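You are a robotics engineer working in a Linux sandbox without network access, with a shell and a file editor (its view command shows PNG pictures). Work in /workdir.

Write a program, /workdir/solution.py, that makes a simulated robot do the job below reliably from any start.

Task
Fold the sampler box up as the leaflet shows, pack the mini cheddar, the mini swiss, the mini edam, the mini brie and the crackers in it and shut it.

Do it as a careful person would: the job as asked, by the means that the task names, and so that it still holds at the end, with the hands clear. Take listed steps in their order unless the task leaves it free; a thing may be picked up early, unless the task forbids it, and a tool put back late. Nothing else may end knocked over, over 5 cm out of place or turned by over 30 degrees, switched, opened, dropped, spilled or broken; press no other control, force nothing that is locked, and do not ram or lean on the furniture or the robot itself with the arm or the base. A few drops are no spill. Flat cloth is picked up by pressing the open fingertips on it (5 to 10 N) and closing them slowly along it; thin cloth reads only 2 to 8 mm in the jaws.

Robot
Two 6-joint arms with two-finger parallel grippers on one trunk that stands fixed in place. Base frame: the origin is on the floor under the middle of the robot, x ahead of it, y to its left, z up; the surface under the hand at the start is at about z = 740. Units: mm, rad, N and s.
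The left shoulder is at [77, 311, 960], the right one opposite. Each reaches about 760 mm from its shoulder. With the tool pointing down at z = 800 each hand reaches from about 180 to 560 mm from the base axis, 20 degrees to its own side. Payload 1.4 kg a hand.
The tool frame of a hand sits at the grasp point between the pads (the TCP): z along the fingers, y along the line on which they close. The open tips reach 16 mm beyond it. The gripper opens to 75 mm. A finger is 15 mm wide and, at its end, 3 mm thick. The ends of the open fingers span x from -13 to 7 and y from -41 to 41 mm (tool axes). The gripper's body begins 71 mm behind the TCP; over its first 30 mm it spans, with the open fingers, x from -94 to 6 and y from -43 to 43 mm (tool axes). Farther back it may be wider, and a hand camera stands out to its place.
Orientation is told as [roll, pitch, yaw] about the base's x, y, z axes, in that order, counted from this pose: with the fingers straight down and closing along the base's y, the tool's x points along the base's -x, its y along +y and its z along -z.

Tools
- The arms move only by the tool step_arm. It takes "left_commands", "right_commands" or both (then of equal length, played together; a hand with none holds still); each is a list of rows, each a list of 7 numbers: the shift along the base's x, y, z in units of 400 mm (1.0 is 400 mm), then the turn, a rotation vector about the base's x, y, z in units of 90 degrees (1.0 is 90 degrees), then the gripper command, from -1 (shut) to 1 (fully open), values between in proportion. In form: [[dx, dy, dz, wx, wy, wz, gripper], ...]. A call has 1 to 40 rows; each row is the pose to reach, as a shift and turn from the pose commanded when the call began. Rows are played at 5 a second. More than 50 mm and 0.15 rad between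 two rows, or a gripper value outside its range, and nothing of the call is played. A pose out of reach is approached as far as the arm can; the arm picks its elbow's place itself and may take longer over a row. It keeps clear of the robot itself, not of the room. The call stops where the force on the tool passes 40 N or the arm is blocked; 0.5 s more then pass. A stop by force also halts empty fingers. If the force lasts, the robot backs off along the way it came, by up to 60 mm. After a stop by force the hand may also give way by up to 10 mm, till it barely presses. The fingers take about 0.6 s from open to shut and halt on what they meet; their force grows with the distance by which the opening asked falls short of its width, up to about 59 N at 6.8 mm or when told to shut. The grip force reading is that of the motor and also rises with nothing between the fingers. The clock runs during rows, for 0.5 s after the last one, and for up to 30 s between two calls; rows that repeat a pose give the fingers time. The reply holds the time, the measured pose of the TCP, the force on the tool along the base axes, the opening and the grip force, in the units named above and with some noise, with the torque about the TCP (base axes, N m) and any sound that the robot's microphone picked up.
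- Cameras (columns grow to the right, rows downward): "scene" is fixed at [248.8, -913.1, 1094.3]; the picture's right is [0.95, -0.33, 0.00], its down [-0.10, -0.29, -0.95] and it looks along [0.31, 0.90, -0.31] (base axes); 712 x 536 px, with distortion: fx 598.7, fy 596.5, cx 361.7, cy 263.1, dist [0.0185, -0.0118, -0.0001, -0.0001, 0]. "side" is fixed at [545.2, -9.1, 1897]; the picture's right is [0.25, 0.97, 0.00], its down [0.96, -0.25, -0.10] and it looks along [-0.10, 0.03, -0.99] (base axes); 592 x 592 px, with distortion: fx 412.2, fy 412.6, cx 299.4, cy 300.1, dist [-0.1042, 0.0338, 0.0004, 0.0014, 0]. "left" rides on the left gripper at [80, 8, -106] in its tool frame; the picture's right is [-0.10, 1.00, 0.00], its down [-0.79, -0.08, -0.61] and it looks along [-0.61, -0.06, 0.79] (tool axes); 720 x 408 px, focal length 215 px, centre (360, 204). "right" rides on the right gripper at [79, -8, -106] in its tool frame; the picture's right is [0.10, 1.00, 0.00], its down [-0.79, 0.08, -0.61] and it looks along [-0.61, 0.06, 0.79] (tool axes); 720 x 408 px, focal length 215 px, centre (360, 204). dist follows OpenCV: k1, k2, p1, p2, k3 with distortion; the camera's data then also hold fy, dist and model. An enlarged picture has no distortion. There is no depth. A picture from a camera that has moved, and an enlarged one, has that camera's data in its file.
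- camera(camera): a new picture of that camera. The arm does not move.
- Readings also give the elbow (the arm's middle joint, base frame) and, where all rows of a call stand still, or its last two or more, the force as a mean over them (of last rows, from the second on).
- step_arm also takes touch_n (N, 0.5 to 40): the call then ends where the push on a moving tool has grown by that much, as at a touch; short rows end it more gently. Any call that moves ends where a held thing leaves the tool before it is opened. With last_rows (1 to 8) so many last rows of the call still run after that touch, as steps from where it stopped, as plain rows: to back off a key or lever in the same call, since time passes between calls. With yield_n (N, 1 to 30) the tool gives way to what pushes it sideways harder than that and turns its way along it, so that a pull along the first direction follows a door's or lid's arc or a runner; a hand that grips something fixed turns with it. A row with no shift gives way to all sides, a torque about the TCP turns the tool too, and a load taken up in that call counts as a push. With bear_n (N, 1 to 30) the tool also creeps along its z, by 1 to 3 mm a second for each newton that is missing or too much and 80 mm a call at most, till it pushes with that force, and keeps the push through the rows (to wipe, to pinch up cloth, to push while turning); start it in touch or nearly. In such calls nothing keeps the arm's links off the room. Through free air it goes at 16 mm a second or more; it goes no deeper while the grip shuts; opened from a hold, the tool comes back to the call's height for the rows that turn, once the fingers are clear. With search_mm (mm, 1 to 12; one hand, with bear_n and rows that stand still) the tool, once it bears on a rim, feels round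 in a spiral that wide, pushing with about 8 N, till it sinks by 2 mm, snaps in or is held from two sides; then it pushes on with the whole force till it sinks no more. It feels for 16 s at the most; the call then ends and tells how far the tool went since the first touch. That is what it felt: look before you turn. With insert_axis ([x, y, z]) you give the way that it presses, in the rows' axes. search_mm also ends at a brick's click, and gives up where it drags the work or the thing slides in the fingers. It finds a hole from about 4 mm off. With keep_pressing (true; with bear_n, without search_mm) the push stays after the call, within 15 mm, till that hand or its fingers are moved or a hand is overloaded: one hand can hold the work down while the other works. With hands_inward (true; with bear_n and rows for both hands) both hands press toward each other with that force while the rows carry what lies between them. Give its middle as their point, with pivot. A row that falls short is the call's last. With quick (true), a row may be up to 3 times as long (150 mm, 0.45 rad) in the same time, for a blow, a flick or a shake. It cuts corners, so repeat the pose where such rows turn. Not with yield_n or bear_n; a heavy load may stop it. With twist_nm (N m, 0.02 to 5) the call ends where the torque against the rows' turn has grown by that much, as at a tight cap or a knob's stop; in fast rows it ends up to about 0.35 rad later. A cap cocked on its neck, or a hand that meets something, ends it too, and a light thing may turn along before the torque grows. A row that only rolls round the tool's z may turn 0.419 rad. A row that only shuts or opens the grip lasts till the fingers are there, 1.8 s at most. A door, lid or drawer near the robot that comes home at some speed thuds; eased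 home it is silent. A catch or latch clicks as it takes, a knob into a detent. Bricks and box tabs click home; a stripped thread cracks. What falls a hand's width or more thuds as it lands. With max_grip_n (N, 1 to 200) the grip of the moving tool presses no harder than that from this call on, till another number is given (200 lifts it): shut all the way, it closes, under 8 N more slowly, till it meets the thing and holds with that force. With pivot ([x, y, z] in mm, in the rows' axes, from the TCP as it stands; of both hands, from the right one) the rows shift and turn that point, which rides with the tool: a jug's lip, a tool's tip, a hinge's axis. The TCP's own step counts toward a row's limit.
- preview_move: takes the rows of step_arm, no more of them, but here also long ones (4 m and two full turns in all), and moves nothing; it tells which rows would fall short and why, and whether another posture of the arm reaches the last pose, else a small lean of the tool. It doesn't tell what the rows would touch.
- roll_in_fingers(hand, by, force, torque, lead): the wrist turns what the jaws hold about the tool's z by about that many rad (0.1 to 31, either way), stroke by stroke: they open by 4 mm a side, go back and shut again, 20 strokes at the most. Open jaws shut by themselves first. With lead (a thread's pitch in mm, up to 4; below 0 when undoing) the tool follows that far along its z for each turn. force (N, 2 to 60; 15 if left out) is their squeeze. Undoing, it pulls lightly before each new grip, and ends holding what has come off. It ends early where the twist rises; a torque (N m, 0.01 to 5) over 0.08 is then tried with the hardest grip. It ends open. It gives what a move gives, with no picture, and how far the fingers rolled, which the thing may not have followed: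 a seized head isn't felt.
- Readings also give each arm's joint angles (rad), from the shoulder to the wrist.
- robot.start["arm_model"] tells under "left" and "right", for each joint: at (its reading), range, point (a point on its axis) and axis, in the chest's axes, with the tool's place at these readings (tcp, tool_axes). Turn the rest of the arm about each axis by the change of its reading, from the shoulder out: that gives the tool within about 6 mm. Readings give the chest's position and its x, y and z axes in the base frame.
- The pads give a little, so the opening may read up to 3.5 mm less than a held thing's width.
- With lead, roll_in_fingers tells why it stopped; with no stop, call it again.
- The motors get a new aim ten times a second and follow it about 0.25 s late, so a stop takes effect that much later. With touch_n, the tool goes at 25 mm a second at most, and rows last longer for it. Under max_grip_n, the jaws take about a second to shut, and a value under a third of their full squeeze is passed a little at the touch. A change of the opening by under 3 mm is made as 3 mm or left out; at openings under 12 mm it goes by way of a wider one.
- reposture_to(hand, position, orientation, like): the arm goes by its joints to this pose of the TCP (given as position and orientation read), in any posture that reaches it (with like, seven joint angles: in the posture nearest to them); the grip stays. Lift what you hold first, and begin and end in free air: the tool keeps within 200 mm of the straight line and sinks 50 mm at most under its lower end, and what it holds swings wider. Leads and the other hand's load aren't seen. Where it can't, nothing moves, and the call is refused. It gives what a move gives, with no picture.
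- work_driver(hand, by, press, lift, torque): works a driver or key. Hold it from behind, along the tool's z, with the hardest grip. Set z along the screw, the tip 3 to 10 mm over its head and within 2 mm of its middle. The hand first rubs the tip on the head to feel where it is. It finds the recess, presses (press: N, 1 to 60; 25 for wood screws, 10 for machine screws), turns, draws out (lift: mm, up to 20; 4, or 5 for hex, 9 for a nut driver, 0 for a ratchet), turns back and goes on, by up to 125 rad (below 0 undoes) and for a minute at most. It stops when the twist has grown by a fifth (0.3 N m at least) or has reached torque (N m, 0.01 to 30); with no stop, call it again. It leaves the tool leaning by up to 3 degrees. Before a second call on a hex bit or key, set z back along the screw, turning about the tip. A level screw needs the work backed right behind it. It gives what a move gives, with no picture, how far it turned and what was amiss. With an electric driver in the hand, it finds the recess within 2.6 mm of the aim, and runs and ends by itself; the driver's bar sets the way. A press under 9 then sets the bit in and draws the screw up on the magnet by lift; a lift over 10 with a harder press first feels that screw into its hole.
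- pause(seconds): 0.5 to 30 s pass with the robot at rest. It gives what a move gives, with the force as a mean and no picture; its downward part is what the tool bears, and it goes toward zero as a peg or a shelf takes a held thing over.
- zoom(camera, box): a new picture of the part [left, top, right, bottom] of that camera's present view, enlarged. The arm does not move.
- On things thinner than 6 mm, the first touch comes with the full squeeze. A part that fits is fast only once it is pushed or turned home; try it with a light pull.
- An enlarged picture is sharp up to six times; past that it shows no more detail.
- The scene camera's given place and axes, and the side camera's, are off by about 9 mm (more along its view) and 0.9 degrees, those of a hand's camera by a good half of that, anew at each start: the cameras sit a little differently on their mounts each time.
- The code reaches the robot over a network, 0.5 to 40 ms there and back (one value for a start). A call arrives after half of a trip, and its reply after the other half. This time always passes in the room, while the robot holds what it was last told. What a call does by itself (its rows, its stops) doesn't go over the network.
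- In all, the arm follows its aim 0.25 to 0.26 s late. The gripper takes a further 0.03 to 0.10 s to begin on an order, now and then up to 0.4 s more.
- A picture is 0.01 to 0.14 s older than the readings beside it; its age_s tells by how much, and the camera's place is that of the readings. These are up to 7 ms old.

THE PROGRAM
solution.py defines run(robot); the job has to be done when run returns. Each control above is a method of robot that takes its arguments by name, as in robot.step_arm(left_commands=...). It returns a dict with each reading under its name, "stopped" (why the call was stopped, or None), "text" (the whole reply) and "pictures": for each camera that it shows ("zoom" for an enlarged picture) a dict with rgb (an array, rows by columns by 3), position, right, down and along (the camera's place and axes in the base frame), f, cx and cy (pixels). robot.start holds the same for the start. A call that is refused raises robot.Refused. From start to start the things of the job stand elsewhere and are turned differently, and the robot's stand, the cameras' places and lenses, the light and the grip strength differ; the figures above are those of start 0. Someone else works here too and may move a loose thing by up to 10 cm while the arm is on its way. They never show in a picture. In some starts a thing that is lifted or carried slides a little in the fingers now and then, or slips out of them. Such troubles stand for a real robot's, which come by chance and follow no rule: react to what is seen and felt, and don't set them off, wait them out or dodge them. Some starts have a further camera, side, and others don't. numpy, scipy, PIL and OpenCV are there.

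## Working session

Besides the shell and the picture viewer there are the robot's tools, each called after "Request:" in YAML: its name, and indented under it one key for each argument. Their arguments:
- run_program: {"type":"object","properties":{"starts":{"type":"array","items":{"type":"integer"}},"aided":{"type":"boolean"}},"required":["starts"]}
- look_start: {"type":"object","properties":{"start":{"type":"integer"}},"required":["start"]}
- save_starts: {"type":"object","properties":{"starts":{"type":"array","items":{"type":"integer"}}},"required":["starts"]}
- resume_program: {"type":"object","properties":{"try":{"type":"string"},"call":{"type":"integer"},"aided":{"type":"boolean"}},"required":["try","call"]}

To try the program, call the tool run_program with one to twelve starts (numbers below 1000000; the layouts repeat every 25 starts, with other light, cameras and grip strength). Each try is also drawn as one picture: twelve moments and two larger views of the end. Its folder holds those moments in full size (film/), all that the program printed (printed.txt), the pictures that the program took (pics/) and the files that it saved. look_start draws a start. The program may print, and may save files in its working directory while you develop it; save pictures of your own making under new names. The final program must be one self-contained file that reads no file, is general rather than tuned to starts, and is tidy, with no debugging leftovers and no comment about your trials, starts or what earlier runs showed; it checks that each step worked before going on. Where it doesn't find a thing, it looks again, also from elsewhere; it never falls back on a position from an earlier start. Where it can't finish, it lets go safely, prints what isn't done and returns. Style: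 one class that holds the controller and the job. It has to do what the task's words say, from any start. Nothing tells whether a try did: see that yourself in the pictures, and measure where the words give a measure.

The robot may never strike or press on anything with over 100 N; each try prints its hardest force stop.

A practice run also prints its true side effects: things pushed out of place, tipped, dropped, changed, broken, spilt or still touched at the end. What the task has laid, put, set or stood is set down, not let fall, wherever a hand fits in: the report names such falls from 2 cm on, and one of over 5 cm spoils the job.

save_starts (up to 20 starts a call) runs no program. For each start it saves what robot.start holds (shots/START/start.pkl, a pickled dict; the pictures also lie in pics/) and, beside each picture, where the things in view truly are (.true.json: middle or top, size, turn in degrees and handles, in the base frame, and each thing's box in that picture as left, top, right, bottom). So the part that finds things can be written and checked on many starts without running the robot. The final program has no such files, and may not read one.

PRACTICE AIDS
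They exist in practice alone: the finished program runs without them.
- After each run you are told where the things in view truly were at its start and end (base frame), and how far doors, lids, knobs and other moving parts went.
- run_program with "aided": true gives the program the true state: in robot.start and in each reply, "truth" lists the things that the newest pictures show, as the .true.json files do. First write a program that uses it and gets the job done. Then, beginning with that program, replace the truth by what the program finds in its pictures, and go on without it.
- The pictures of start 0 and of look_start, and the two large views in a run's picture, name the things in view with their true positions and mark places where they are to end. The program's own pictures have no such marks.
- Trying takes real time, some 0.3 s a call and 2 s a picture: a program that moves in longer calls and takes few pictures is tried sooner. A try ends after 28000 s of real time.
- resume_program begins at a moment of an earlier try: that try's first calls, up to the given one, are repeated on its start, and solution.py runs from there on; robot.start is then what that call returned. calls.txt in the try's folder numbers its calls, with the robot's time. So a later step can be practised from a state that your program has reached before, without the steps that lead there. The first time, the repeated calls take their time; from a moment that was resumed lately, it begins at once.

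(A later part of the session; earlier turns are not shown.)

```bash
cd /workdir; cat dev/core.py
```

```text
from types import SimpleNamespace

import cv2
import numpy as np
from scipy.optimize import least_squares
from scipy.spatial.transform import Rotation

HANDS = ("left", "right")
OTHER = {"left": "right", "right": "left"}
TABLE = 740.0
CARD = 3.0
UP = np.array([0.0, 0.0, 1.0])
DOWN = np.diag([-1.0, 1.0, -1.0])
JOINTS = [0, 1, 3, 4, 5, 6]
rad = np.radians

# Joint servos: gain (N m / rad), dead band of friction, its growth with load, flex and play.
GAIN = np.array([80.0, 80.0, 80.0, 10.0, 10.0, 10.0])
BAND = rad([0.38, 0.48, 0.80, 0.62, 0.68, 0.75])
BAND_PER_NM = rad([0.0, 0.10, 0.0, 0.4, 0.6, 0.0])
FLEX_PER_NM = rad([0.06, 0.05, 0.07, 0.6, 0.5, 0.5])
PLAY = rad([0.18, 0.07, 0.03, 0.08, 0.12, 0.11])
STAND_LEAN = rad(-0.8)


def mirrored(poly, sx, sy=1):
    points = [(sx * x, sy * y) for x, y in poly]
    return points if sx * sy > 0 else points[::-1]


def symmetric(half):
    return half + mirrored(half, -1)


def blank_panels():
    """The flat blank: name -> (parent, point on the crease, crease axis, outline).

    The origin is the middle of the floor; x runs across the blank and y toward the lid."""
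    side = [(96.5, -98.2), (149.8, -98.2), (149.8, 98.2), (96.5, 98.2)]
    ear = [(99.7, 98.2), (147.7, 98.2), (147.7, 138.6), (137.5, 158.2), (99.7, 158.2)]
    wing = [(91.8, 161.2), (100.5, 162.8), (109.5, 168.3), (118.8, 178.5), (127.5, 191.5),
            (136.8, 210), (136.8, 322.5), (91.8, 341.2)]
    inner = [(35.3, -212.6), (39, -215.7), (68, -215.7), (71.7, -212.6), (90.5, -212.6), (93.7, -161.3)]
    panels = {
        "base": (None, (0, 0), (0, 0), symmetric([(96.5, -101.6), (96.5, 101.5)])),
        "front": ("base", (0, -101.6), (-1, 0), symmetric([(98, -154.7), (98, -101.6)])),
        "top": ("front", (0, -154.7), (-1, 0), symmetric([(93.7, -161.3), (94, -154.7)])),
        "inner": ("top", (0, -161.3), (-1, 0), symmetric(inner)),
        "back": ("base", (0, 101.5), (1, 0), symmetric([(96.5, 101.5), (96.5, 154.4)])),
        "lid": ("back", (0, 154.4), (1, 0), symmetric([(92.5, 154.4), (92.5, 347.5)])),
        "flap": ("lid", (0, 347.5), (1, 0), symmetric([(87.3, 347.5), (75.2, 392)])),
    }
    for s, tag in ((1, "+"), (-1, "-")):
        panels["side" + tag] = ("base", (96.5 * s, 0), (0, -s), mirrored(side, s))
        panels["fear" + tag] = ("side" + tag, (0, -98.2), (-1, 0), mirrored(ear, s, -1))
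        panels["bear" + tag] = ("side" + tag, (0, 98.2), (1, 0), mirrored(ear, s))
        panels["wing" + tag] = ("lid", (91.8 * s, 0), (0, -s), mirrored(wing, s))
    return {name: SimpleNamespace(parent=parent, point=np.array([*point, 0.0]), axis=np.array([*axis, 0.0]),
                                  outline=np.array(outline, np.float32))
            for name, (parent, point, axis, outline) in panels.items()}


PANELS = blank_panels()
CREASES = list(PANELS)[1:]


def unit(v):
    v = np.asarray(v, float)
    return v / np.maximum(np.linalg.norm(v, axis=-1, keepdims=True), 1e-12)


def turn(v):
    return Rotation.from_rotvec(v).as_matrix()


def turn_of(R):
    return Rotation.from_matrix(R).as_rotvec()


def running_turns(R):
    """Rotation vectors of a smooth sequence of rotations, without a jump at half a turn."""
    turns = turn_of(R)
    for i in range(1, len(turns)):
        if np.linalg.norm(turns[i] - turns[i - 1]) > np.pi:
            turns[i] -= 2 * np.pi * unit(turns[i])
    return turns


def apply(R, v):
    return (R @ np.asarray(v, float)[..., None])[..., 0]


def nearest_rotation(M):
    u, _, vt = np.linalg.svd(M)
    return u @ vt


def angle_about(axis, a, b):
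    return np.arctan2(np.sum(axis * np.cross(a, b), -1),
                      np.sum(a * b, -1) - np.sum(a * axis, -1) * np.sum(b * axis, -1))


def axes_from(z, x):
    z = unit(z)
    x = unit(x - z * np.sum(x * z, -1, keepdims=True))
    return np.stack([x, np.cross(z, x), z], -1)


def arm_from(model, chest):
    points = np.array(model["point"])[JOINTS] + chest
    axes = unit(np.array(model["axis"])[JOINTS])
    tcp, tool = np.array(model["tcp"]) + chest, nearest_rotation(np.array(model["tool_axes"]).T)
    wrist = points[4] + axes[4] * ((points[5] - points[4]) @ axes[4])
    return SimpleNamespace(at=np.array(model["at"])[JOINTS], range=np.array(model["range"])[JOINTS], points=points,
                           axes=axes, tcp=tcp, tool=tool, wrist=wrist, offset=np.zeros(6), stand=(np.eye(3), np.zeros(3)))


def forward(arm, q):
    """Tool place and axes, joint points and joint axes for joint angles of shape (..., 6)."""
    q = np.asarray(q, float)
    R, t = np.broadcast_to(arm.stand[0], q.shape[:-1] + (3, 3)), np.broadcast_to(arm.stand[1], q.shape[:-1] + (3,))
    steps = turn(((q - arm.at)[..., None] * arm.axes).reshape(-1, 3)).reshape(q.shape + (3, 3))
    points, axes = [], []
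    for i in range(6):
        points.append(R @ arm.points[i] + t)
        axes.append(R @ arm.axes[i])
        R = R @ steps[..., i, :, :]
        t = points[-1] - R @ arm.points[i]
    return R @ arm.tcp + t, R @ arm.tool, np.stack(points, -2), np.stack(axes, -2)


def inverse(arm, p, R):
    """Elbow-up joint angles for poses (n, 3), (n, 3, 3), and how far (rad) each stays inside the limits."""
    p, R = (p - arm.stand[1]) @ arm.stand[0], arm.stand[0].T @ R
    normal, foot = arm.axes[1], arm.points[0]
    radial = np.cross(normal, UP)
    wrist = p + R @ (arm.tool.T @ (arm.wrist - arm.tcp))
    swing = angle_about(UP, radial, wrist - foot)
    back = turn(-swing[:, None] * UP)
    wrist, rest = apply(back, wrist - foot) + foot, back @ R @ arm.tool.T
    tilt_axis = unit(np.cross(normal, rest @ arm.axes[5])) * np.sign(np.cross(normal, arm.axes[5]) @ arm.axes[4])
    pitch = angle_about(normal, arm.axes[4], tilt_axis)
    rest = turn(-pitch[:, None] * normal) @ rest
    tilt = angle_about(arm.axes[4], arm.axes[5], rest @ arm.axes[5])
    rest = turn(-tilt[:, None] * arm.axes[4]) @ rest
    roll = angle_about(arm.axes[5], arm.tool[:, 0], rest @ arm.tool[:, 0])

    def flat(v):
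        return v @ radial - 1j * v[..., 2]

    upper, fore = flat(arm.points[2] - arm.points[1]), flat(arm.points[3] - arm.points[2])
    goal = flat(wrist - arm.points[1]) - flat(arm.wrist - arm.points[3]) * np.exp(1j * pitch)
    cosine = (abs(goal) ** 2 - abs(upper) ** 2 - abs(fore) ** 2) / (2 * abs(upper) * abs(fore))
    bend = np.arccos(np.clip(cosine, -1, 1))
    elbow = bend - np.angle(fore / upper)
    shoulder = np.angle(goal / (upper + fore * np.exp(1j * elbow)))
    change = np.stack([swing * arm.axes[0][2], shoulder, elbow, pitch - shoulder - elbow, tilt, roll], -1)
    middle = arm.range.mean(1)
    q = (arm.at + change - middle + np.pi) % (2 * np.pi) - np.pi + middle
    room = np.minimum(q - arm.range[:, 0], arm.range[:, 1] - q).min(-1)
    return q, np.minimum(room, np.where(cosine < 1, bend - 0.2, 0.8 - cosine))


def gravity_torque(arm, q):
    p, R, points, axes = forward(arm, q)
    masses = ((1, (points[..., 1, :] + points[..., 2, :]) / 2, 1.47),
              (2, (points[..., 2, :] + points[..., 3, :]) / 2, 0.98),
              (3, (points[..., 3, :] + points[..., 4, :]) / 2, 0.47),
              (4, points[..., 5, :], 0.40), (5, p + R @ np.array([-35.0, 0, -90]), 0.70))
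    lever = np.cross(UP, axes)
    return sum(-9.81e-3 * kg * np.sum(lever * (centre[..., None, :] - points), -1) * (np.arange(6) <= link)
               for link, centre, kg in masses)


def push_offsets(arm, q, pushes):
    """How far the joint commands must lead for the tool to give a force (N) and a torque about the TCP (N mm)."""
    p, _, points, axes = forward(arm, q)
    torques = np.cross(p[..., None, :] - points, pushes[..., None, :3]) + pushes[..., None, 3:]
    return np.sum(axes * torques, -1) / 1000 * (1 / GAIN + FLEX_PER_NM)


HAND_BALLS = np.array([[-45, 0, -166, 35], [-45, 0, -125, 35], [80, 0, -110, 18]]
                      + [[x, y, -80, 30] for x in (-70, -18) for y in (-20, 20)]
                      + [[-5, y, z, 22] for y in (-20, 20) for z in (0, -40)], float)


def arm_balls(arm, q):
    """Balls (..., n, 3) with radii that cover the arm and half the room that it keeps from the other one."""
    p, R, points, axes = forward(arm, q)
    normal, wrist = axes[..., 1, :], points[..., 4, :]
    shoulder, elbow, fore = (points[..., i, :] - normal * np.sum((points[..., i, :] - wrist) * normal, -1, keepdims=True)
                             for i in (1, 2, 3))
    crook = elbow + 30 * np.cross(unit(fore - elbow), normal)
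    links = ([(shoulder + u * (elbow - shoulder), 56) for u in (0.5, 0.7, 0.85)] + [(elbow, 68), (fore, 54), (wrist, 48)]
             + [(crook + u * (fore - crook), 45) for u in np.arange(0.15, 0.95, 0.15)] + [((fore + wrist) / 2, 48)])
    hand = p[..., None, :] + HAND_BALLS[:, :3] @ np.swapaxes(R, -1, -2)
    return np.concatenate([np.stack([c for c, _ in links], -2), hand], -2), np.r_[[r for _, r in links], HAND_BALLS[:, 3]]


def apart(a, b):
    """Free room between two sets of balls."""
    return (np.linalg.norm(a[0][..., :, None, :] - b[0][..., None, :, :], axis=-1) - a[1][:, None] - b[1]).min((-1, -2))


def chest_room(balls):
    centres, radii = balls
    beyond = np.maximum([-200, -430, 800] - centres, centres - [174, 430, 895])
    return (np.linalg.norm(np.maximum(beyond, 0), axis=-1) + np.minimum(beyond.max(-1), 0) - radii)[..., 3:].min(-1)


def camera_of(picture):
    return nearest_rotation(np.array([picture[k] for k in ("right", "down", "along")]).T), np.array(picture["position"])


def project(picture, pose, points):
    d = (points - pose[1]) @ pose[0]
    x, y = d[..., 0] / np.maximum(d[..., 2], 1.0), d[..., 1] / np.maximum(d[..., 2], 1.0)
    if "dist" in picture:
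        k1, k2, p1, p2, k3 = picture["dist"]
        r = np.minimum(x * x + y * y, 1.5)
        gain = 1 + r * (k1 + r * (k2 + r * k3))
        x, y = x * gain + 2 * p1 * x * y + p2 * (r + 2 * x * x), y * gain + p1 * (r + 2 * y * y) + 2 * p2 * x * y
    return np.stack([picture["cx"] + picture["f"] * x, picture["cy"] + picture.get("fy", picture["f"]) * y], -1)


def in_view(picture, pose, points, border=3):
    uv = project(picture, pose, points)
    height, width = picture["rgb"].shape[:2]
    return (((points - pose[1]) @ pose[0][:, 2] > 30) & (uv > border).all(-1)
            & (uv[..., 0] < width - border) & (uv[..., 1] < height - border))


def sample(image, uv):
    uv = uv.astype(np.float32) - np.float32(0.5)
    return cv2.remap(image, uv[..., 0], uv[..., 1], cv2.INTER_LINEAR, borderMode=cv2.BORDER_REPLICATE)


def colour_masks(picture):
    """Pixels that have the colour of card, and pixels that have the colour of the table."""
    smooth = cv2.GaussianBlur(picture["rgb"].astype(np.float32), (0, 0), 1.0)
    red, green, blue = np.moveaxis(smooth, 2, 0)
    total = red + green + blue + 10
    card = ((red - green) / total > 0.03) & ((green - blue) / total > 0.015) & (total > 110) & (blue / total > 0.17)
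    return card.astype(np.float32), ((green - red) / total > 0.05).astype(np.float32) * (green > blue)


def box_frame(place):
    return turn(UP * place[2]), np.array([place[0], place[1], TABLE])


def flat_outline(step=5.0):
    points, directions = [], []
    for panel in PANELS.values():
        for a, b in zip(panel.outline, np.roll(panel.outline, -1, 0)):
            along, count = unit(b - a), int(np.linalg.norm(b - a) // step)
            for i in range(count):
                p = a + (b - a) * (i + 0.5) / count
                outside = (float(p[0] + 6 * along[1]), float(p[1] - 6 * along[0]))
                if all(cv2.pointPolygonTest(q.outline, outside, False) < 0 for q in PANELS.values()):
                    points.append([*p, CARD])
                    directions.append([*along, 0])
    return np.array(points), np.array(directions)


FLAT_POINTS, FLAT_DIRECTIONS = flat_outline()


def locate_blank(views, near=None, cell=5.0):
    """Coarse place (x, y, yaw) of the flat blank from (picture, pose) pairs, with the share that matches."""
    xs, ys = np.arange(-150, 1100, cell), np.arange(-800, 800, cell)
    ground = np.stack(np.broadcast_arrays(xs[:, None], ys[None], TABLE + CARD), -1)
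    votes = np.zeros(ground.shape[:2], np.float32)
    for picture, pose in views:
        card, table = colour_masks(picture)
        votes += sample(card - table, project(picture, pose, ground)) * in_view(picture, pose, ground)
    votes = np.clip(votes, -1, 1)
    half, best = int(430 / cell), (-np.inf, None)
    padded = cv2.copyMakeBorder(votes, half, half, half, half, cv2.BORDER_CONSTANT, value=0)
    for yaw in rad(np.arange(0, 360, 2.0)) if near is None else near[2] + rad(np.arange(-12, 13, 2.0)):
        shape = np.zeros((2 * half + 1,) * 2, np.uint8)
        for panel in PANELS.values():
            corners = (panel.outline @ turn(UP * yaw)[:2, :2].T / cell + half)[:, ::-1]
            cv2.fillPoly(shape, [np.round(corners * 16).astype(np.int32)], 1, shift=4)
        kernel = 2.0 * shape - cv2.dilate(shape, np.ones((13, 13), np.uint8))
        score = cv2.matchTemplate(padded, kernel.astype(np.float32), cv2.TM_CCORR) / np.abs(kernel).sum()
        i, j = np.unravel_index(score.argmax(), score.shape)
        best = max(best, (score[i, j], (xs[i], ys[j], yaw)), key=lambda b: b[0])
    return np.array(best[1]), best[0]


def fit_camera_to_blank(picture, pose, place, reach=45):
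    """Camera pose from the flat blank's outline, with its information matrix; None if too little of it shows."""
    frame, origin = box_frame(place)
    points, directions = origin + FLAT_POINTS @ frame.T, FLAT_DIRECTIONS @ frame.T
    red = picture["rgb"][..., 0].astype(np.float32)
    card, table = colour_masks(picture)
    card = cv2.GaussianBlur(card, (0, 0), 1.0)
    R, t = pose
    for span in [s for s in (45, 35, 25, 16, 10, 6, 3, 2, 2) if s <= reach]:
        uv = project(picture, (R, t), points)
        normal = unit(project(picture, (R, t), points + directions / 2) - uv)[:, ::-1] * [-1, 1]
        step = 0.5 if span > 4 else 0.25
        offsets, k = np.arange(-span - 2, span + 2.01, step), int(0.75 / step)
        lines = uv[:, None] + normal[:, None] * offsets[:, None]
        profile = sample(card * 120 if span > 4 else red, lines)
        drop = np.pad(profile[:, :-2 * k] - profile[:, 2 * k:], ((0, 0), (k, k)))
        score = drop * sample(table, lines + 6 * normal[:, None]) * (sample(card, lines - 3 * normal[:, None]) > 0.5)
        found, strength = peaks(score * np.exp(-0.5 * (offsets / span) ** 2), drop, offsets)
        good = (strength > 8) & in_view(picture, (R, t), points)
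        if good.sum() < 40:
            return None
        targets, sigma = (uv + normal * found[:, None])[good], max(0.3, span / 5)

        def misfit(x):
            seen = project(picture, (turn(x[3:]) @ R, t + x[:3]), points[good])
            return np.sum((seen - targets) * normal[good], 1)

        for _ in range(4):
            r, J = linearise(misfit, [0.1] * 3 + [1e-4] * 3)
            weight = 1 / (sigma ** 2 + r ** 2)
            information = J.T @ (J * weight[:, None])
            x = -np.linalg.solve(information + np.diag([1 / 25] * 3 + [1e3] * 3), J.T @ (weight * r))
            R, t = turn(x[3:]) @ R, t + x[:3]
    return SimpleNamespace(R=R, t=t, information=information, count=good.sum()) if np.median(abs(r)) < 0.5 else None


def peaks(score, value, offsets):
    """For each row, the offset with the best score, refined on value, and that score."""
    rows, j = np.arange(len(score)), np.clip(score.argmax(1), 1, len(offsets) - 2)
    before, here, after = value[rows, j - 1], value[rows, j], value[rows, j + 1]
    shift = 0.5 * (before - after) / np.minimum(before - 2 * here + after, -1e-6)
    return offsets[j] + (offsets[1] - offsets[0]) * np.clip(shift, -1, 1), score[rows, j]


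def linearise(function, steps):
    value = function(np.zeros(len(steps)))
    return value, np.array([(function(e * h) - value) / h for e, h in zip(np.eye(len(steps)), steps)]).T


class Rig:
    def __init__(self, robot):
        self.robot = robot
        self.reply = robot.start
        chest = np.array(robot.start["chest position"])
        self.nominal, self.arms = ({h: arm_from(robot.start["arm_model"][h], chest) for h in HANDS} for _ in range(2))
        self.command = {h: self.read_joints(h) for h in HANDS}
        self.opening = {h: robot.start[h + "_finger_gap"] for h in HANDS}
        self.pushes, self.trim = ({h: np.zeros(6) for h in HANDS} for _ in range(2))
        self.mounts, self.fixed = {}, {}
        for name, picture in robot.start["pictures"].items():
            R, t = camera_of(picture)
            if name in HANDS:
                p, tool = self.read_pose(name)
                self.mounts[name] = (tool.T @ R, tool.T @ (t - p))
            else:
                self.fixed[name] = (R, t)
        self.place = None
        self.angles = dict.fromkeys(CREASES, 0.0)

    # ---- readings

    def read_pose(self, h):
        return (np.array(self.reply[h + "_position"]),
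                Rotation.from_euler("xyz", self.reply[h + "_orientation"]).as_matrix() @ DOWN)

    def read_joints(self, h):
        """Joint angles that give the read tool pose in the arm model."""
        arm, (p, R) = self.nominal[h], self.read_pose(h)
        q = np.array(self.reply[h + "_joint angles"])[JOINTS]
        for _ in range(2):
            here, axes_here, points, axes = forward(arm, q)
            J = np.vstack([np.cross(axes, here - points).T, 200 * axes.T])
            q = q + np.linalg.solve(J.T @ J + 400 * np.eye(6), J.T @ np.r_[p - here, 200 * turn_of(R @ axes_here.T)])
        return q

    def give(self, h, q, lag):
        """What flex and play add to the read joint angles when the command leads them by lag."""
        load = GAIN * (lag - np.clip(lag, -1.5 * BAND, 1.5 * BAND))
        return FLEX_PER_NM * (gravity_torque(self.arms[h], q) - load) - PLAY * np.tanh(2 * lag / BAND)

    def joints(self, h):
        q = self.read_joints(h)
        return q + self.arms[h].offset + self.give(h, q, self.command[h] - q)

    def pose(self, h):
        return forward(self.arms[h], self.joints(h))[:2]

    def gap(self, h):
        return self.reply[h + "_finger_gap"]

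    def force(self, h):
        return np.array(self.reply.get(h + "_mean force", self.reply[h + "_contact_force"]))

    # ---- motion

    def call(self, name, **arguments):
        reply = getattr(self.robot, name)(**arguments)
        if "left_position" in reply:
            self.reply = reply
        return reply

    def commands_for(self, h, path, pushes=None):
        """Joint commands that lead the true joints along path against friction, pushing with pushes (N)."""
        arm = self.arms[h]
        torque = gravity_torque(arm, path)
        bands = BAND + BAND_PER_NM * np.abs(torque)
        extra = np.zeros_like(path) if pushes is None else push_offsets(arm, path, pushes)
        here = self.joints(h)
        lead = np.clip((self.command[h] - self.read_joints(h)) / bands[0], -1, 1)
        commands = []
        for q, weight, band, push in zip(path, torque, bands, extra):
            moving = np.abs(q - here) > rad(0.08)
            lead = np.where(moving, np.sign(q - here), 0.7 * lead)
            here = np.where(moving, q, here)
            commands.append(q - arm.offset - FLEX_PER_NM * weight + lead * (band + PLAY) + push)
        return np.clip(commands, arm.range[:, 0] + 0.01, arm.range[:, 1] - 0.01)

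    def play(self, plans, hold=0, **options):
        """Play {hand: (joint commands, openings)} in step; rows that are too long are split."""
        count = max(len(q) for q, _ in plans.values())
        table = {}
        for h, (q, gaps) in plans.items():
            rows = np.vstack([np.r_[self.command[h], self.opening[h]], np.c_[q, np.broadcast_to(gaps, len(q))]])
            table[h] = rows[np.minimum(np.arange(count + 1), len(q))]
        parts = np.ones(count)
        for h, rows in table.items():
            p, R = forward(self.arms[h], rows[:, :6])[:2]
            turns = np.linalg.norm(turn_of(R[1:] @ R[:-1].transpose(0, 2, 1)), axis=1)
            parts = np.maximum(parts, np.ceil(np.maximum(np.linalg.norm(np.diff(p, axis=0), axis=1) / 45, turns / 0.14)))
        times = np.concatenate([i + np.arange(1, n + 1) / n for i, n in enumerate(parts)] + [np.full(hold, count)])
        for first in range(0, len(times), 40):
            arguments = {}
            for h, rows in table.items():
                chunk = np.array([np.interp(times[first:first + 40], np.arange(count + 1), c) for c in rows.T]).T
                (p0, R0), (p, R) = (forward(self.nominal[h], q)[:2] for q in (self.command[h], chunk[:, :6]))
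                arguments[h + "_commands"] = np.c_[(p - p0) / 400, running_turns(R @ R0.T) / (np.pi / 2),
                                                   np.clip(chunk[:, 6] / 37.5 - 1, -1, 1)].tolist()
                self.command[h], self.opening[h] = chunk[-1, :6], chunk[-1, 6]
            stopped = self.call("step_arm", **arguments, **options)["stopped"]
            if stopped:
                print("stopped:", stopped)
                for h in plans:
                    self.command[h] = self.read_joints(h)
                return False
        return True

    def joint_line(self, h, start, goal, step=32.0):
        p, R = forward(self.arms[h], np.linspace(start, goal, 9))[:2]
        span = max(np.linalg.norm(np.diff(p, axis=0), axis=1).max() / step,
                   np.linalg.norm(turn_of(R[1:] @ R[:-1].transpose(0, 2, 1)), axis=1).max() / 0.125)
        return np.linspace(start, goal, int(8 * span) + 2)[1:]

    def swing(self, goals, gaps=None, hold=1):
        """Move hands straight in joint space to true joint angles."""
        gaps = {**self.opening, **(gaps or {})}
        return self.play({h: (self.commands_for(h, self.joint_line(h, self.joints(h), q)), gaps[h])
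                          for h, q in goals.items()}, hold)

    def solve(self, h, p, R):
        q, room = inverse(self.arms[h], np.array([p], float), np.array([R]))
        return q[0] if room[0] > 0 else None

    # ---- pictures

    def camera_pose(self, name):
        if name not in HANDS:
            return self.fixed[name]
        (p, tool), (R, t) = self.pose(name), self.mounts[name]
        return tool @ R, p + tool @ t

    def look(self, name):
        return self.call("camera", camera=name)["pictures"][name], self.camera_pose(name)

    def look_close(self, name, points, margin=12):
        """An enlarged picture that frames the points."""
        whole, pose = self.robot.start["pictures"][name], self.camera_pose(name)
        size = np.array(whole["rgb"].shape[1::-1], float)
        uv = project(whole, pose, np.asarray(points))
        low, high = np.clip(uv.min(0) - margin, 0, size), np.clip(uv.max(0) + margin, 0, size)
        half = size * np.clip(((high - low) / size).max(), 1 / 6, 1) / 2
        centre = np.clip((low + high) / 2, half, size - half)
        box = [int(v) for v in np.r_[centre - half, centre + half]]
        return self.call("zoom", camera=name, box=box)["pictures"]["zoom"], pose

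    # ---- calibration

    def park(self, h):
        foot = self.arms[h].points[0]
        outward = unit([1.0, 0.8 * np.sign(foot[1]), 0.0])
        return self.solve(h, np.r_[(foot + 270 * outward)[:2], TABLE + 250], axes_from(-UP, -outward))

    def survey_postures(self, h, count=6):
        """Varied postures from which the hand's camera sees much of the blank."""
        rng, n = np.random.default_rng(0), 3000
        frame, origin = box_frame(self.place)
        outline = origin + FLAT_POINTS[::6] @ frame.T
        side = np.sign(self.arms[h].points[0][1])
        p = np.c_[rng.uniform(260, 500, n), side * rng.uniform(-40, 260, n), TABLE + rng.uniform(70, 170, n)]
        R = turn(np.c_[rng.uniform(-0.5, 0.5, (n, 2)), np.zeros(n)]) @ turn(rng.uniform(-3, 3, (n, 1)) * UP) @ DOWN
        q, room = inverse(self.arms[h], p, R)
        mount, eye = self.mounts[h]
        local = (outline - (p + R @ eye)[:, None]) @ (R @ mount)
        x, y = local[..., 0] / local[..., 2], local[..., 1] / local[..., 2]
        seen = ((local[..., 2] > 0) & (abs(x) < 1.55) & (y > -0.85) & (y < np.where(abs(x) < 0.8, -0.05, 0.85))).mean(1)
        options = q[(room > 0.15) & ((p + R @ eye)[:, 2] > TABLE + 130) & (seen > 0.45)]
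        chosen = [options.mean(0)]
        for _ in range(count):
            apart = np.linalg.norm((options[:, None] - np.array(chosen)) * [1.5, 1, 1, 1.3, 1.5, 0.6], axis=2).min(1)
            chosen.append(options[apart.argmax()])
        return sorted(chosen[1:], key=lambda q: q[5])

    def survey(self):
        """Find the blank, and from it the joints' offsets and the cameras' true places."""
        self.swing({h: self.park(h) for h in HANDS}, dict.fromkeys(HANDS, 75.0))
        self.place, match = locate_blank([self.look(name) for name in self.fixed])
        sightings = []
        for h in HANDS:
            for q in self.survey_postures(h):
                self.swing({h: q}, hold=2)
                fit = self.sight_blank(*self.look(h))
                if fit:
                    read = self.read_joints(h)
                    sightings.append((h, read + self.give(h, read, self.command[h] - read), fit))
            self.swing({h: self.park(h)})
        rms = self.calibrate_arms(sightings)
        frame, origin = box_frame(self.place)
        for name in self.fixed:
            fit = self.sight_blank(*self.look_close(name, origin + FLAT_POINTS @ frame.T, margin=30))
            if fit:
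                self.fixed[name] = (fit.R, fit.t)
        return match, len(sightings), rms

    def sight_blank(self, picture, pose):
        """Where the camera must be for the flat blank to lie at its supposed place."""
        seen, _ = locate_blank([(picture, pose)], near=self.place)
        fit = fit_camera_to_blank(picture, pose, seen, reach=25)
        if fit:
            (frame, origin), (seen_frame, seen_origin) = box_frame(self.place), box_frame(seen)
            spin = frame @ seen_frame.T
            both = np.kron(np.eye(2), spin)
            fit.R, fit.t = spin @ fit.R, spin @ (fit.t - seen_origin) + origin
            fit.information = both @ fit.information @ both.T
        return fit

    def calibrate_arms(self, sightings):
        frame, origin = box_frame(self.place)
        scatter = np.diag([0.4 ** 2] * 3 + [rad(0.15) ** 2] * 3)
        roots = [np.linalg.cholesky(np.linalg.inv(scatter + 4 * np.linalg.inv(fit.information))).T
                 for _, _, fit in sightings]
        spread = np.r_[40, 40, rad(4), np.tile(np.r_[rad([0.7, 1.3, 1.0, 2, 1.5, 2.5]), 3, 3, 3, rad([0.35] * 3),
                                                     7, 3, 3, rad([0.2, 0.4])], 2)]

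        def unpack(x, h):
            own, foot = x[3 + 17 * HANDS.index(h):][:17], self.arms[h].points[0]
            lean = turn([own[15], own[16] + STAND_LEAN, 0.0])
            self.arms[h].offset, self.arms[h].stand = own[:6], (lean, foot + own[12:15] - lean @ foot)
            return turn(own[9:12]) @ self.mounts[h][0], self.mounts[h][1] + own[6:9]

        def misfit(scaled):
            x, out = scaled * spread, [scaled]
            spin, mounts = turn(UP * x[2]), {h: unpack(x, h) for h in HANDS}
            for (h, q, fit), root in zip(sightings, roots):
                p, tool = forward(self.arms[h], q + self.arms[h].offset)[:2]
                seen = spin @ (fit.t - origin) + origin + np.r_[x[:2], 0]
                out.append(root @ np.r_[p + tool @ mounts[h][1] - seen, turn_of(tool @ mounts[h][0] @ (spin @ fit.R).T)])
            return np.concatenate(out)

        result = least_squares(misfit, np.zeros(len(spread)), loss="soft_l1", f_scale=2.0)
        x = result.x * spread
        self.place = self.place + x[:3]
        self.mounts = {h: unpack(x, h) for h in HANDS}
        return np.sqrt(np.mean(result.fun[len(spread):] ** 2))
```

```bash
cd /workdir; cat dev/plan.py
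```

```text
from itertools import product
from core import *

TIP = 15.0


def panel_frames(place, angles):
    """Axes and origin of each panel's mid-plane for crease angles in degrees."""
    frame, origin = box_frame(place)
    frames = {"base": (frame, origin + UP * CARD / 2)}
    for name in CREASES:
        panel = PANELS[name]
        (R, t), step = frames[panel.parent], turn(panel.axis * rad(angles[name]))
        frames[name] = (R @ step, t + R @ (panel.point - step @ panel.point))
    return frames


def finger_balls():
    balls = []
    for z in (14, 8, 1, -8, -19, -32, -52):
        r, heel = 1.5 + 0.15 * (15 - z), np.interp(z, [-44, -35, -20, 0, 16], [-95, -62, -40, -20, -7])
        balls += [(x, r, z, r) for x in np.linspace(heel + r, 7 - r, int((7 - heel) / max(2 * r, 8)) + 1)]
    return np.array(balls)


FINGER_BALLS = finger_balls()
BODY_BALLS = np.array([[x, y, -78, 22] for x in (-75, -45, -15) for y in (-22, 22)]
                      + [[-45, 0, z, 32] for z in (-110, -145, -180)]
                      + [[15, 0, -122, 12], [45, 0, -122, 12], [87, 0, -117, 22]], float)
IS_TIP = np.r_[FINGER_BALLS[:, 2] > 0, FINGER_BALLS[:, 2] > 0, np.zeros(len(BODY_BALLS), bool)]


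def hand_balls(p, R, gap):
    """Centres (..., n, 3) and radii of balls that fill the hand."""
    side = np.r_[np.ones(len(FINGER_BALLS)), -np.ones(len(FINGER_BALLS)), np.zeros(len(BODY_BALLS))]
    balls = np.vstack([FINGER_BALLS, FINGER_BALLS * [1, -1, 1, 1], BODY_BALLS])
    local = balls[:, :3] + (np.asarray(gap, float)[..., None] * side / 2)[..., None] * [0, 1, 0]
    return p[..., None, :] + local @ np.swapaxes(R, -1, -2), balls[:, 3]


def block_room(block, centres, radii):
    """Free room between each ball and a block (axes, middle, half sizes)."""
    R, middle, half = block
    beyond = np.abs((centres - middle) @ R) - half
    return np.linalg.norm(np.maximum(beyond, 0), axis=-1) + np.minimum(beyond.max(-1), 0) - radii


def panel_block(name, frame):
    low, high = PANELS[name].outline.min(0), PANELS[name].outline.max(0)
    return frame[0], frame[1] + frame[0] @ np.r_[(low + high) / 2, 0], np.r_[(high - low) / 2, CARD / 2]


def key(point, axes, gap, push=(0, 0, 0), step=6.0, touch=(0, 0), angles=None, couple=0.0, opening=None):
    """A pose on a stroke: the spot touch (tool x, finger -1, 0 or 1) of the fingertips is at point and pushes."""
    offset = np.array([touch[0], touch[1] * gap / 2, TIP])
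    lever = axes @ offset
    return SimpleNamespace(p=point - lever, R=axes, gap=gap, push=np.r_[push, np.cross(lever, push) + couple], step=step,
                           offset=offset, angles=angles or {}, opening=gap if opening is None else opening)


def hand_axes(closing, lean=0.0, pitch=0.0, flip=1, skew=0.0):
    """Tool axes with the finger flip on the side closing, the hand leaning to that side and pitched to its camera."""
    closing = turn(UP * rad(skew)) @ unit(closing * [1, 1, 0])
    upright = np.stack([np.cross(flip * closing, -UP), flip * closing, -UP], -1)
    return turn(np.cross(UP, closing) * rad(lean)) @ upright @ turn([0, -rad(pitch), 0])


def low_corner(pitch):
    return float(np.interp(pitch, [-4, 4], [-5, 5.5]))


class Planner(Rig):
    blocks = ()
    table_edge = 255.0

    def frames(self, **angles):
        return panel_frames(self.place, {**self.angles, **angles})

    def spot(self, name, x, y, z=0.0, **angles):
        R, t = self.frames(**angles)[name]
        return t + R @ [x, y, z]

    def rate(self, h, strokes, touched=()):
        """Joint angles and the least margin (about 1 is enough) of strokes with equally many keys."""
        shape = (len(strokes), len(strokes[0]))
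        p, R, gap, push = (np.array([[getattr(k, n) for k in keys] for keys in strokes]) for n in ("p", "R", "gap", "push"))
        q, room = inverse(self.arms[h], p.reshape(-1, 3), R.reshape(-1, 3, 3))
        q = q.reshape(*shape, 6)
        sent, limits = q + push_offsets(self.arms[h], q, push), self.arms[h].range
        room = np.minimum(room.reshape(shape), np.minimum(sent - limits[:, 0], limits[:, 1] - sent).min(-1) + 0.05)
        margin = np.where(np.abs(np.diff(q, axis=1)).max((1, 2), initial=0) < 1, room.min(1) / 0.12, -1)
        live = np.flatnonzero(margin > 0)
        if len(live):
            margin[live] = np.minimum(margin[live], chest_room(arm_balls(self.arms[h], sent[live])).min(1) / 12)
            centres, radii = hand_balls(p[live], R[live], gap[live])
            room = (centres[..., 2] - radii - TABLE)[..., ~IS_TIP].min((1, 2))
            for block in self.blocks:
                room = np.minimum(room, block_room(block, centres, radii).min((1, 2)))
            for i, k in enumerate(strokes[0]):
                for name, frame in self.frames(**k.angles).items():
                    rooms = block_room(panel_block(name, frame), centres[:, i], radii)
                    room = np.minimum(room, rooms[:, ~IS_TIP].min(1) + 7 if name in touched else rooms.min(1))
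            margin[live] = np.minimum(margin[live], room / 4)
        return q, sent, margin

    def options(self, h, family, choices, touched=(), keep=40):
        """The best strokes of a family over all combinations of choices ({name: {value: cost}})."""
        picks = [dict(zip(choices, values)) for values in product(*choices.values())]
        strokes = [family(**pick) for pick in picks]
        costs = np.array([sum(choices[n][v] for n, v in pick.items()) for pick in picks])
        q, sent, margin = self.rate(h, strokes, touched)
        score = merit(margin) - costs
        return [SimpleNamespace(hand=h, keys=strokes[i], q=q[i], sent=sent[i], margin=margin[i], cost=costs[i], pick=picks[i])
                for i in np.argsort(-score)[:keep] if margin[i] > 0]

    def best_pair(self, movers, holders, cost=None):
        """The stroke and the other hand's hold that go best together, with their merit."""
        best = (-np.inf, None, None)
        if not movers or not holders:
            return best
        held = [arm_balls(self.arms[holders[0].hand], np.array([getattr(o, n)[-1] for o in holders])) for n in ("q", "sent")]
        for mover in movers:
            margin = np.minimum(mover.margin, [o.margin for o in holders])
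            costs = mover.cost + np.array([o.cost + (cost(mover, o) if cost else 0) for o in holders])
            live = np.flatnonzero(merit(margin) - costs > best[0])
            if len(live):
                some = np.linspace(0, len(mover.q) - 1, 5).astype(int)
                for q, (centres, radii), spare in zip((mover.q, mover.sent), held, (0, 25)):
                    room = apart(arm_balls(self.arms[mover.hand], q[some]), (centres[live, None], radii)).min(1)
                    margin[live] = np.minimum(margin[live], (room - spare) / 22)
                score = (merit(margin) - costs)[live]
                best = max(best, (score.max(), mover, holders[live[score.argmax()]]), key=lambda b: b[0])
        return best

    def rows_for(self, h, keys):
        """Joint commands and openings that lead from the present pose through the keys."""
        (p, R), gap, push = self.pose(h), self.opening[h], self.pushes[h]
        rows = []
        for k in keys:
            start, goal, spin = p + R @ k.offset, k.p + k.R @ k.offset, turn_of(k.R @ R.T)
            count = max(1, np.linalg.norm(goal - start) / k.step, np.linalg.norm(spin) / 0.1, np.linalg.norm((k.push - push)[:3]) / 6)
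            for u in np.arange(1, int(count + 0.7) + 1) / int(count + 0.7):
                axes = turn(spin * u) @ R
                rows.append((start + (goal - start) * u - axes @ k.offset, axes, gap + (k.opening - gap) * u, push + (k.push - push) * u))
            p, R, gap, push = k.p, k.R, k.opening, k.push
        p, R, gaps, pushes = map(np.array, zip(*rows))
        self.pushes[h] = push
        return self.commands_for(h, inverse(self.arms[h], p, R)[0], pushes) + self.trim[h], gaps

    def miss(self, h, k):
        p, R = self.pose(h)
        return p + R @ k.offset - k.p - k.R @ k.offset

    def settle(self, h, k, tolerance=1.2):
        """Take out what friction has left of the way to a key in free air."""
        goal = self.solve(h, k.p, k.R)
        for _ in range(3):
            if np.linalg.norm(self.miss(h, k)) < tolerance:
                break
            error, lag = goal - self.joints(h), self.command[h] - self.read_joints(h)
            band = BAND + BAND_PER_NM * np.abs(gravity_torque(self.arms[h], goal))
            lead = np.sign(error) * np.maximum(np.sign(error) * lag, 0.85 * band)
            change = np.where(np.abs(error) > rad(0.07), error + lead - lag, 0)
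            self.trim[h] = self.trim[h] + np.where(error * lag > 0, error, 0)
            self.play({h: ([self.command[h] + change], self.opening[h])}, 1)

    def follow(self, strokes, hold=0, **options):
        return self.play({h: self.rows_for(h, keys) for h, keys in strokes.items()}, hold, **options)

    def transit_room(self, h, q, gap):
        """Free room of postures (..., 6) from the table, the box, other things, the chest and the other arm."""
        arm, other = self.arms[h], OTHER[h]
        links, (p, R) = arm_balls(arm, q), forward(arm, q)[:2]
        centres, radii = hand_balls(p, R, np.full(q.shape[:-1], gap))
        centres, radii = np.concatenate([centres, links[0][..., 3:13, :]], -2), np.r_[radii, links[1][3:13] - 12]
        room = np.minimum((centres[..., 2] - radii).min(-1) - TABLE - 10, chest_room(links) + 8)
        for posture, spare in ((self.joints(other), 0), (self.command[other] + self.arms[other].offset, 25)):
            room = np.minimum(room, apart(links, arm_balls(self.arms[other], posture)) - spare)
        for block in [*self.blocks, *(panel_block(n, f) for n, f in self.frames().items())]:
            room = np.minimum(room, block_room(block, centres, radii).min(-1))
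        return room

    def travel(self, h, goal, gap=None, hold=0):
        """Swing to a posture through free air, by way of others where the straight way is too tight."""
        gap, start = self.opening[h] if gap is None else gap, self.joints(h)
        rng, u = np.random.default_rng(0), np.linspace(0, 1, 12)[:, None]
        wide, limits = max(gap, self.opening[h]), self.arms[h].range
        ends = self.transit_room(h, np.array([start, goal]), wide)
        need = np.minimum(25, np.minimum(ends[0] - 3 + 60 * np.linspace(0, 2, 24), ends[1] - 3 + 60 * np.linspace(2, 0, 24)))
        best = (-np.inf, None)
        for spread in (0, 0.15, 0.3, 0.5, 0.8):
            count = 40 if spread else 1
            mix, drift = rng.uniform(0.2, 0.8, (count, 1)), rng.normal(0, spread, (count, 6)) + spread * np.array([0, -0.8, 0.5, 0, 0, 0])
            vias = np.clip(start + mix * (goal - start) + drift, limits[:, 0] + 0.1, limits[:, 1] - 0.1)
            ways = np.concatenate([start + u * (vias[:, None] - start), vias[:, None] + u * (goal - vias[:, None])], 1)
            score = np.minimum((self.transit_room(h, ways, wide) - need).min(1), 0) - np.linalg.norm(drift, axis=1)
            best = max(best, (score.max(), vias[score.argmax()]), key=lambda b: b[0])
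            if best[0] > -2.5:
                break
        if best[0] < -6:
            print("tight way", h, round(best[0]))
        path = np.vstack([self.joint_line(h, start, best[1]), self.joint_line(h, best[1], goal)])
        self.pushes[h], self.trim[h] = np.zeros(6), np.zeros(6)
        return self.play({h: (self.commands_for(h, path), gap)}, hold)


def merit(margin):
    return 4 * np.minimum(margin, 1) + 0.5 * np.clip(margin - 1, 0, 1.5)
```

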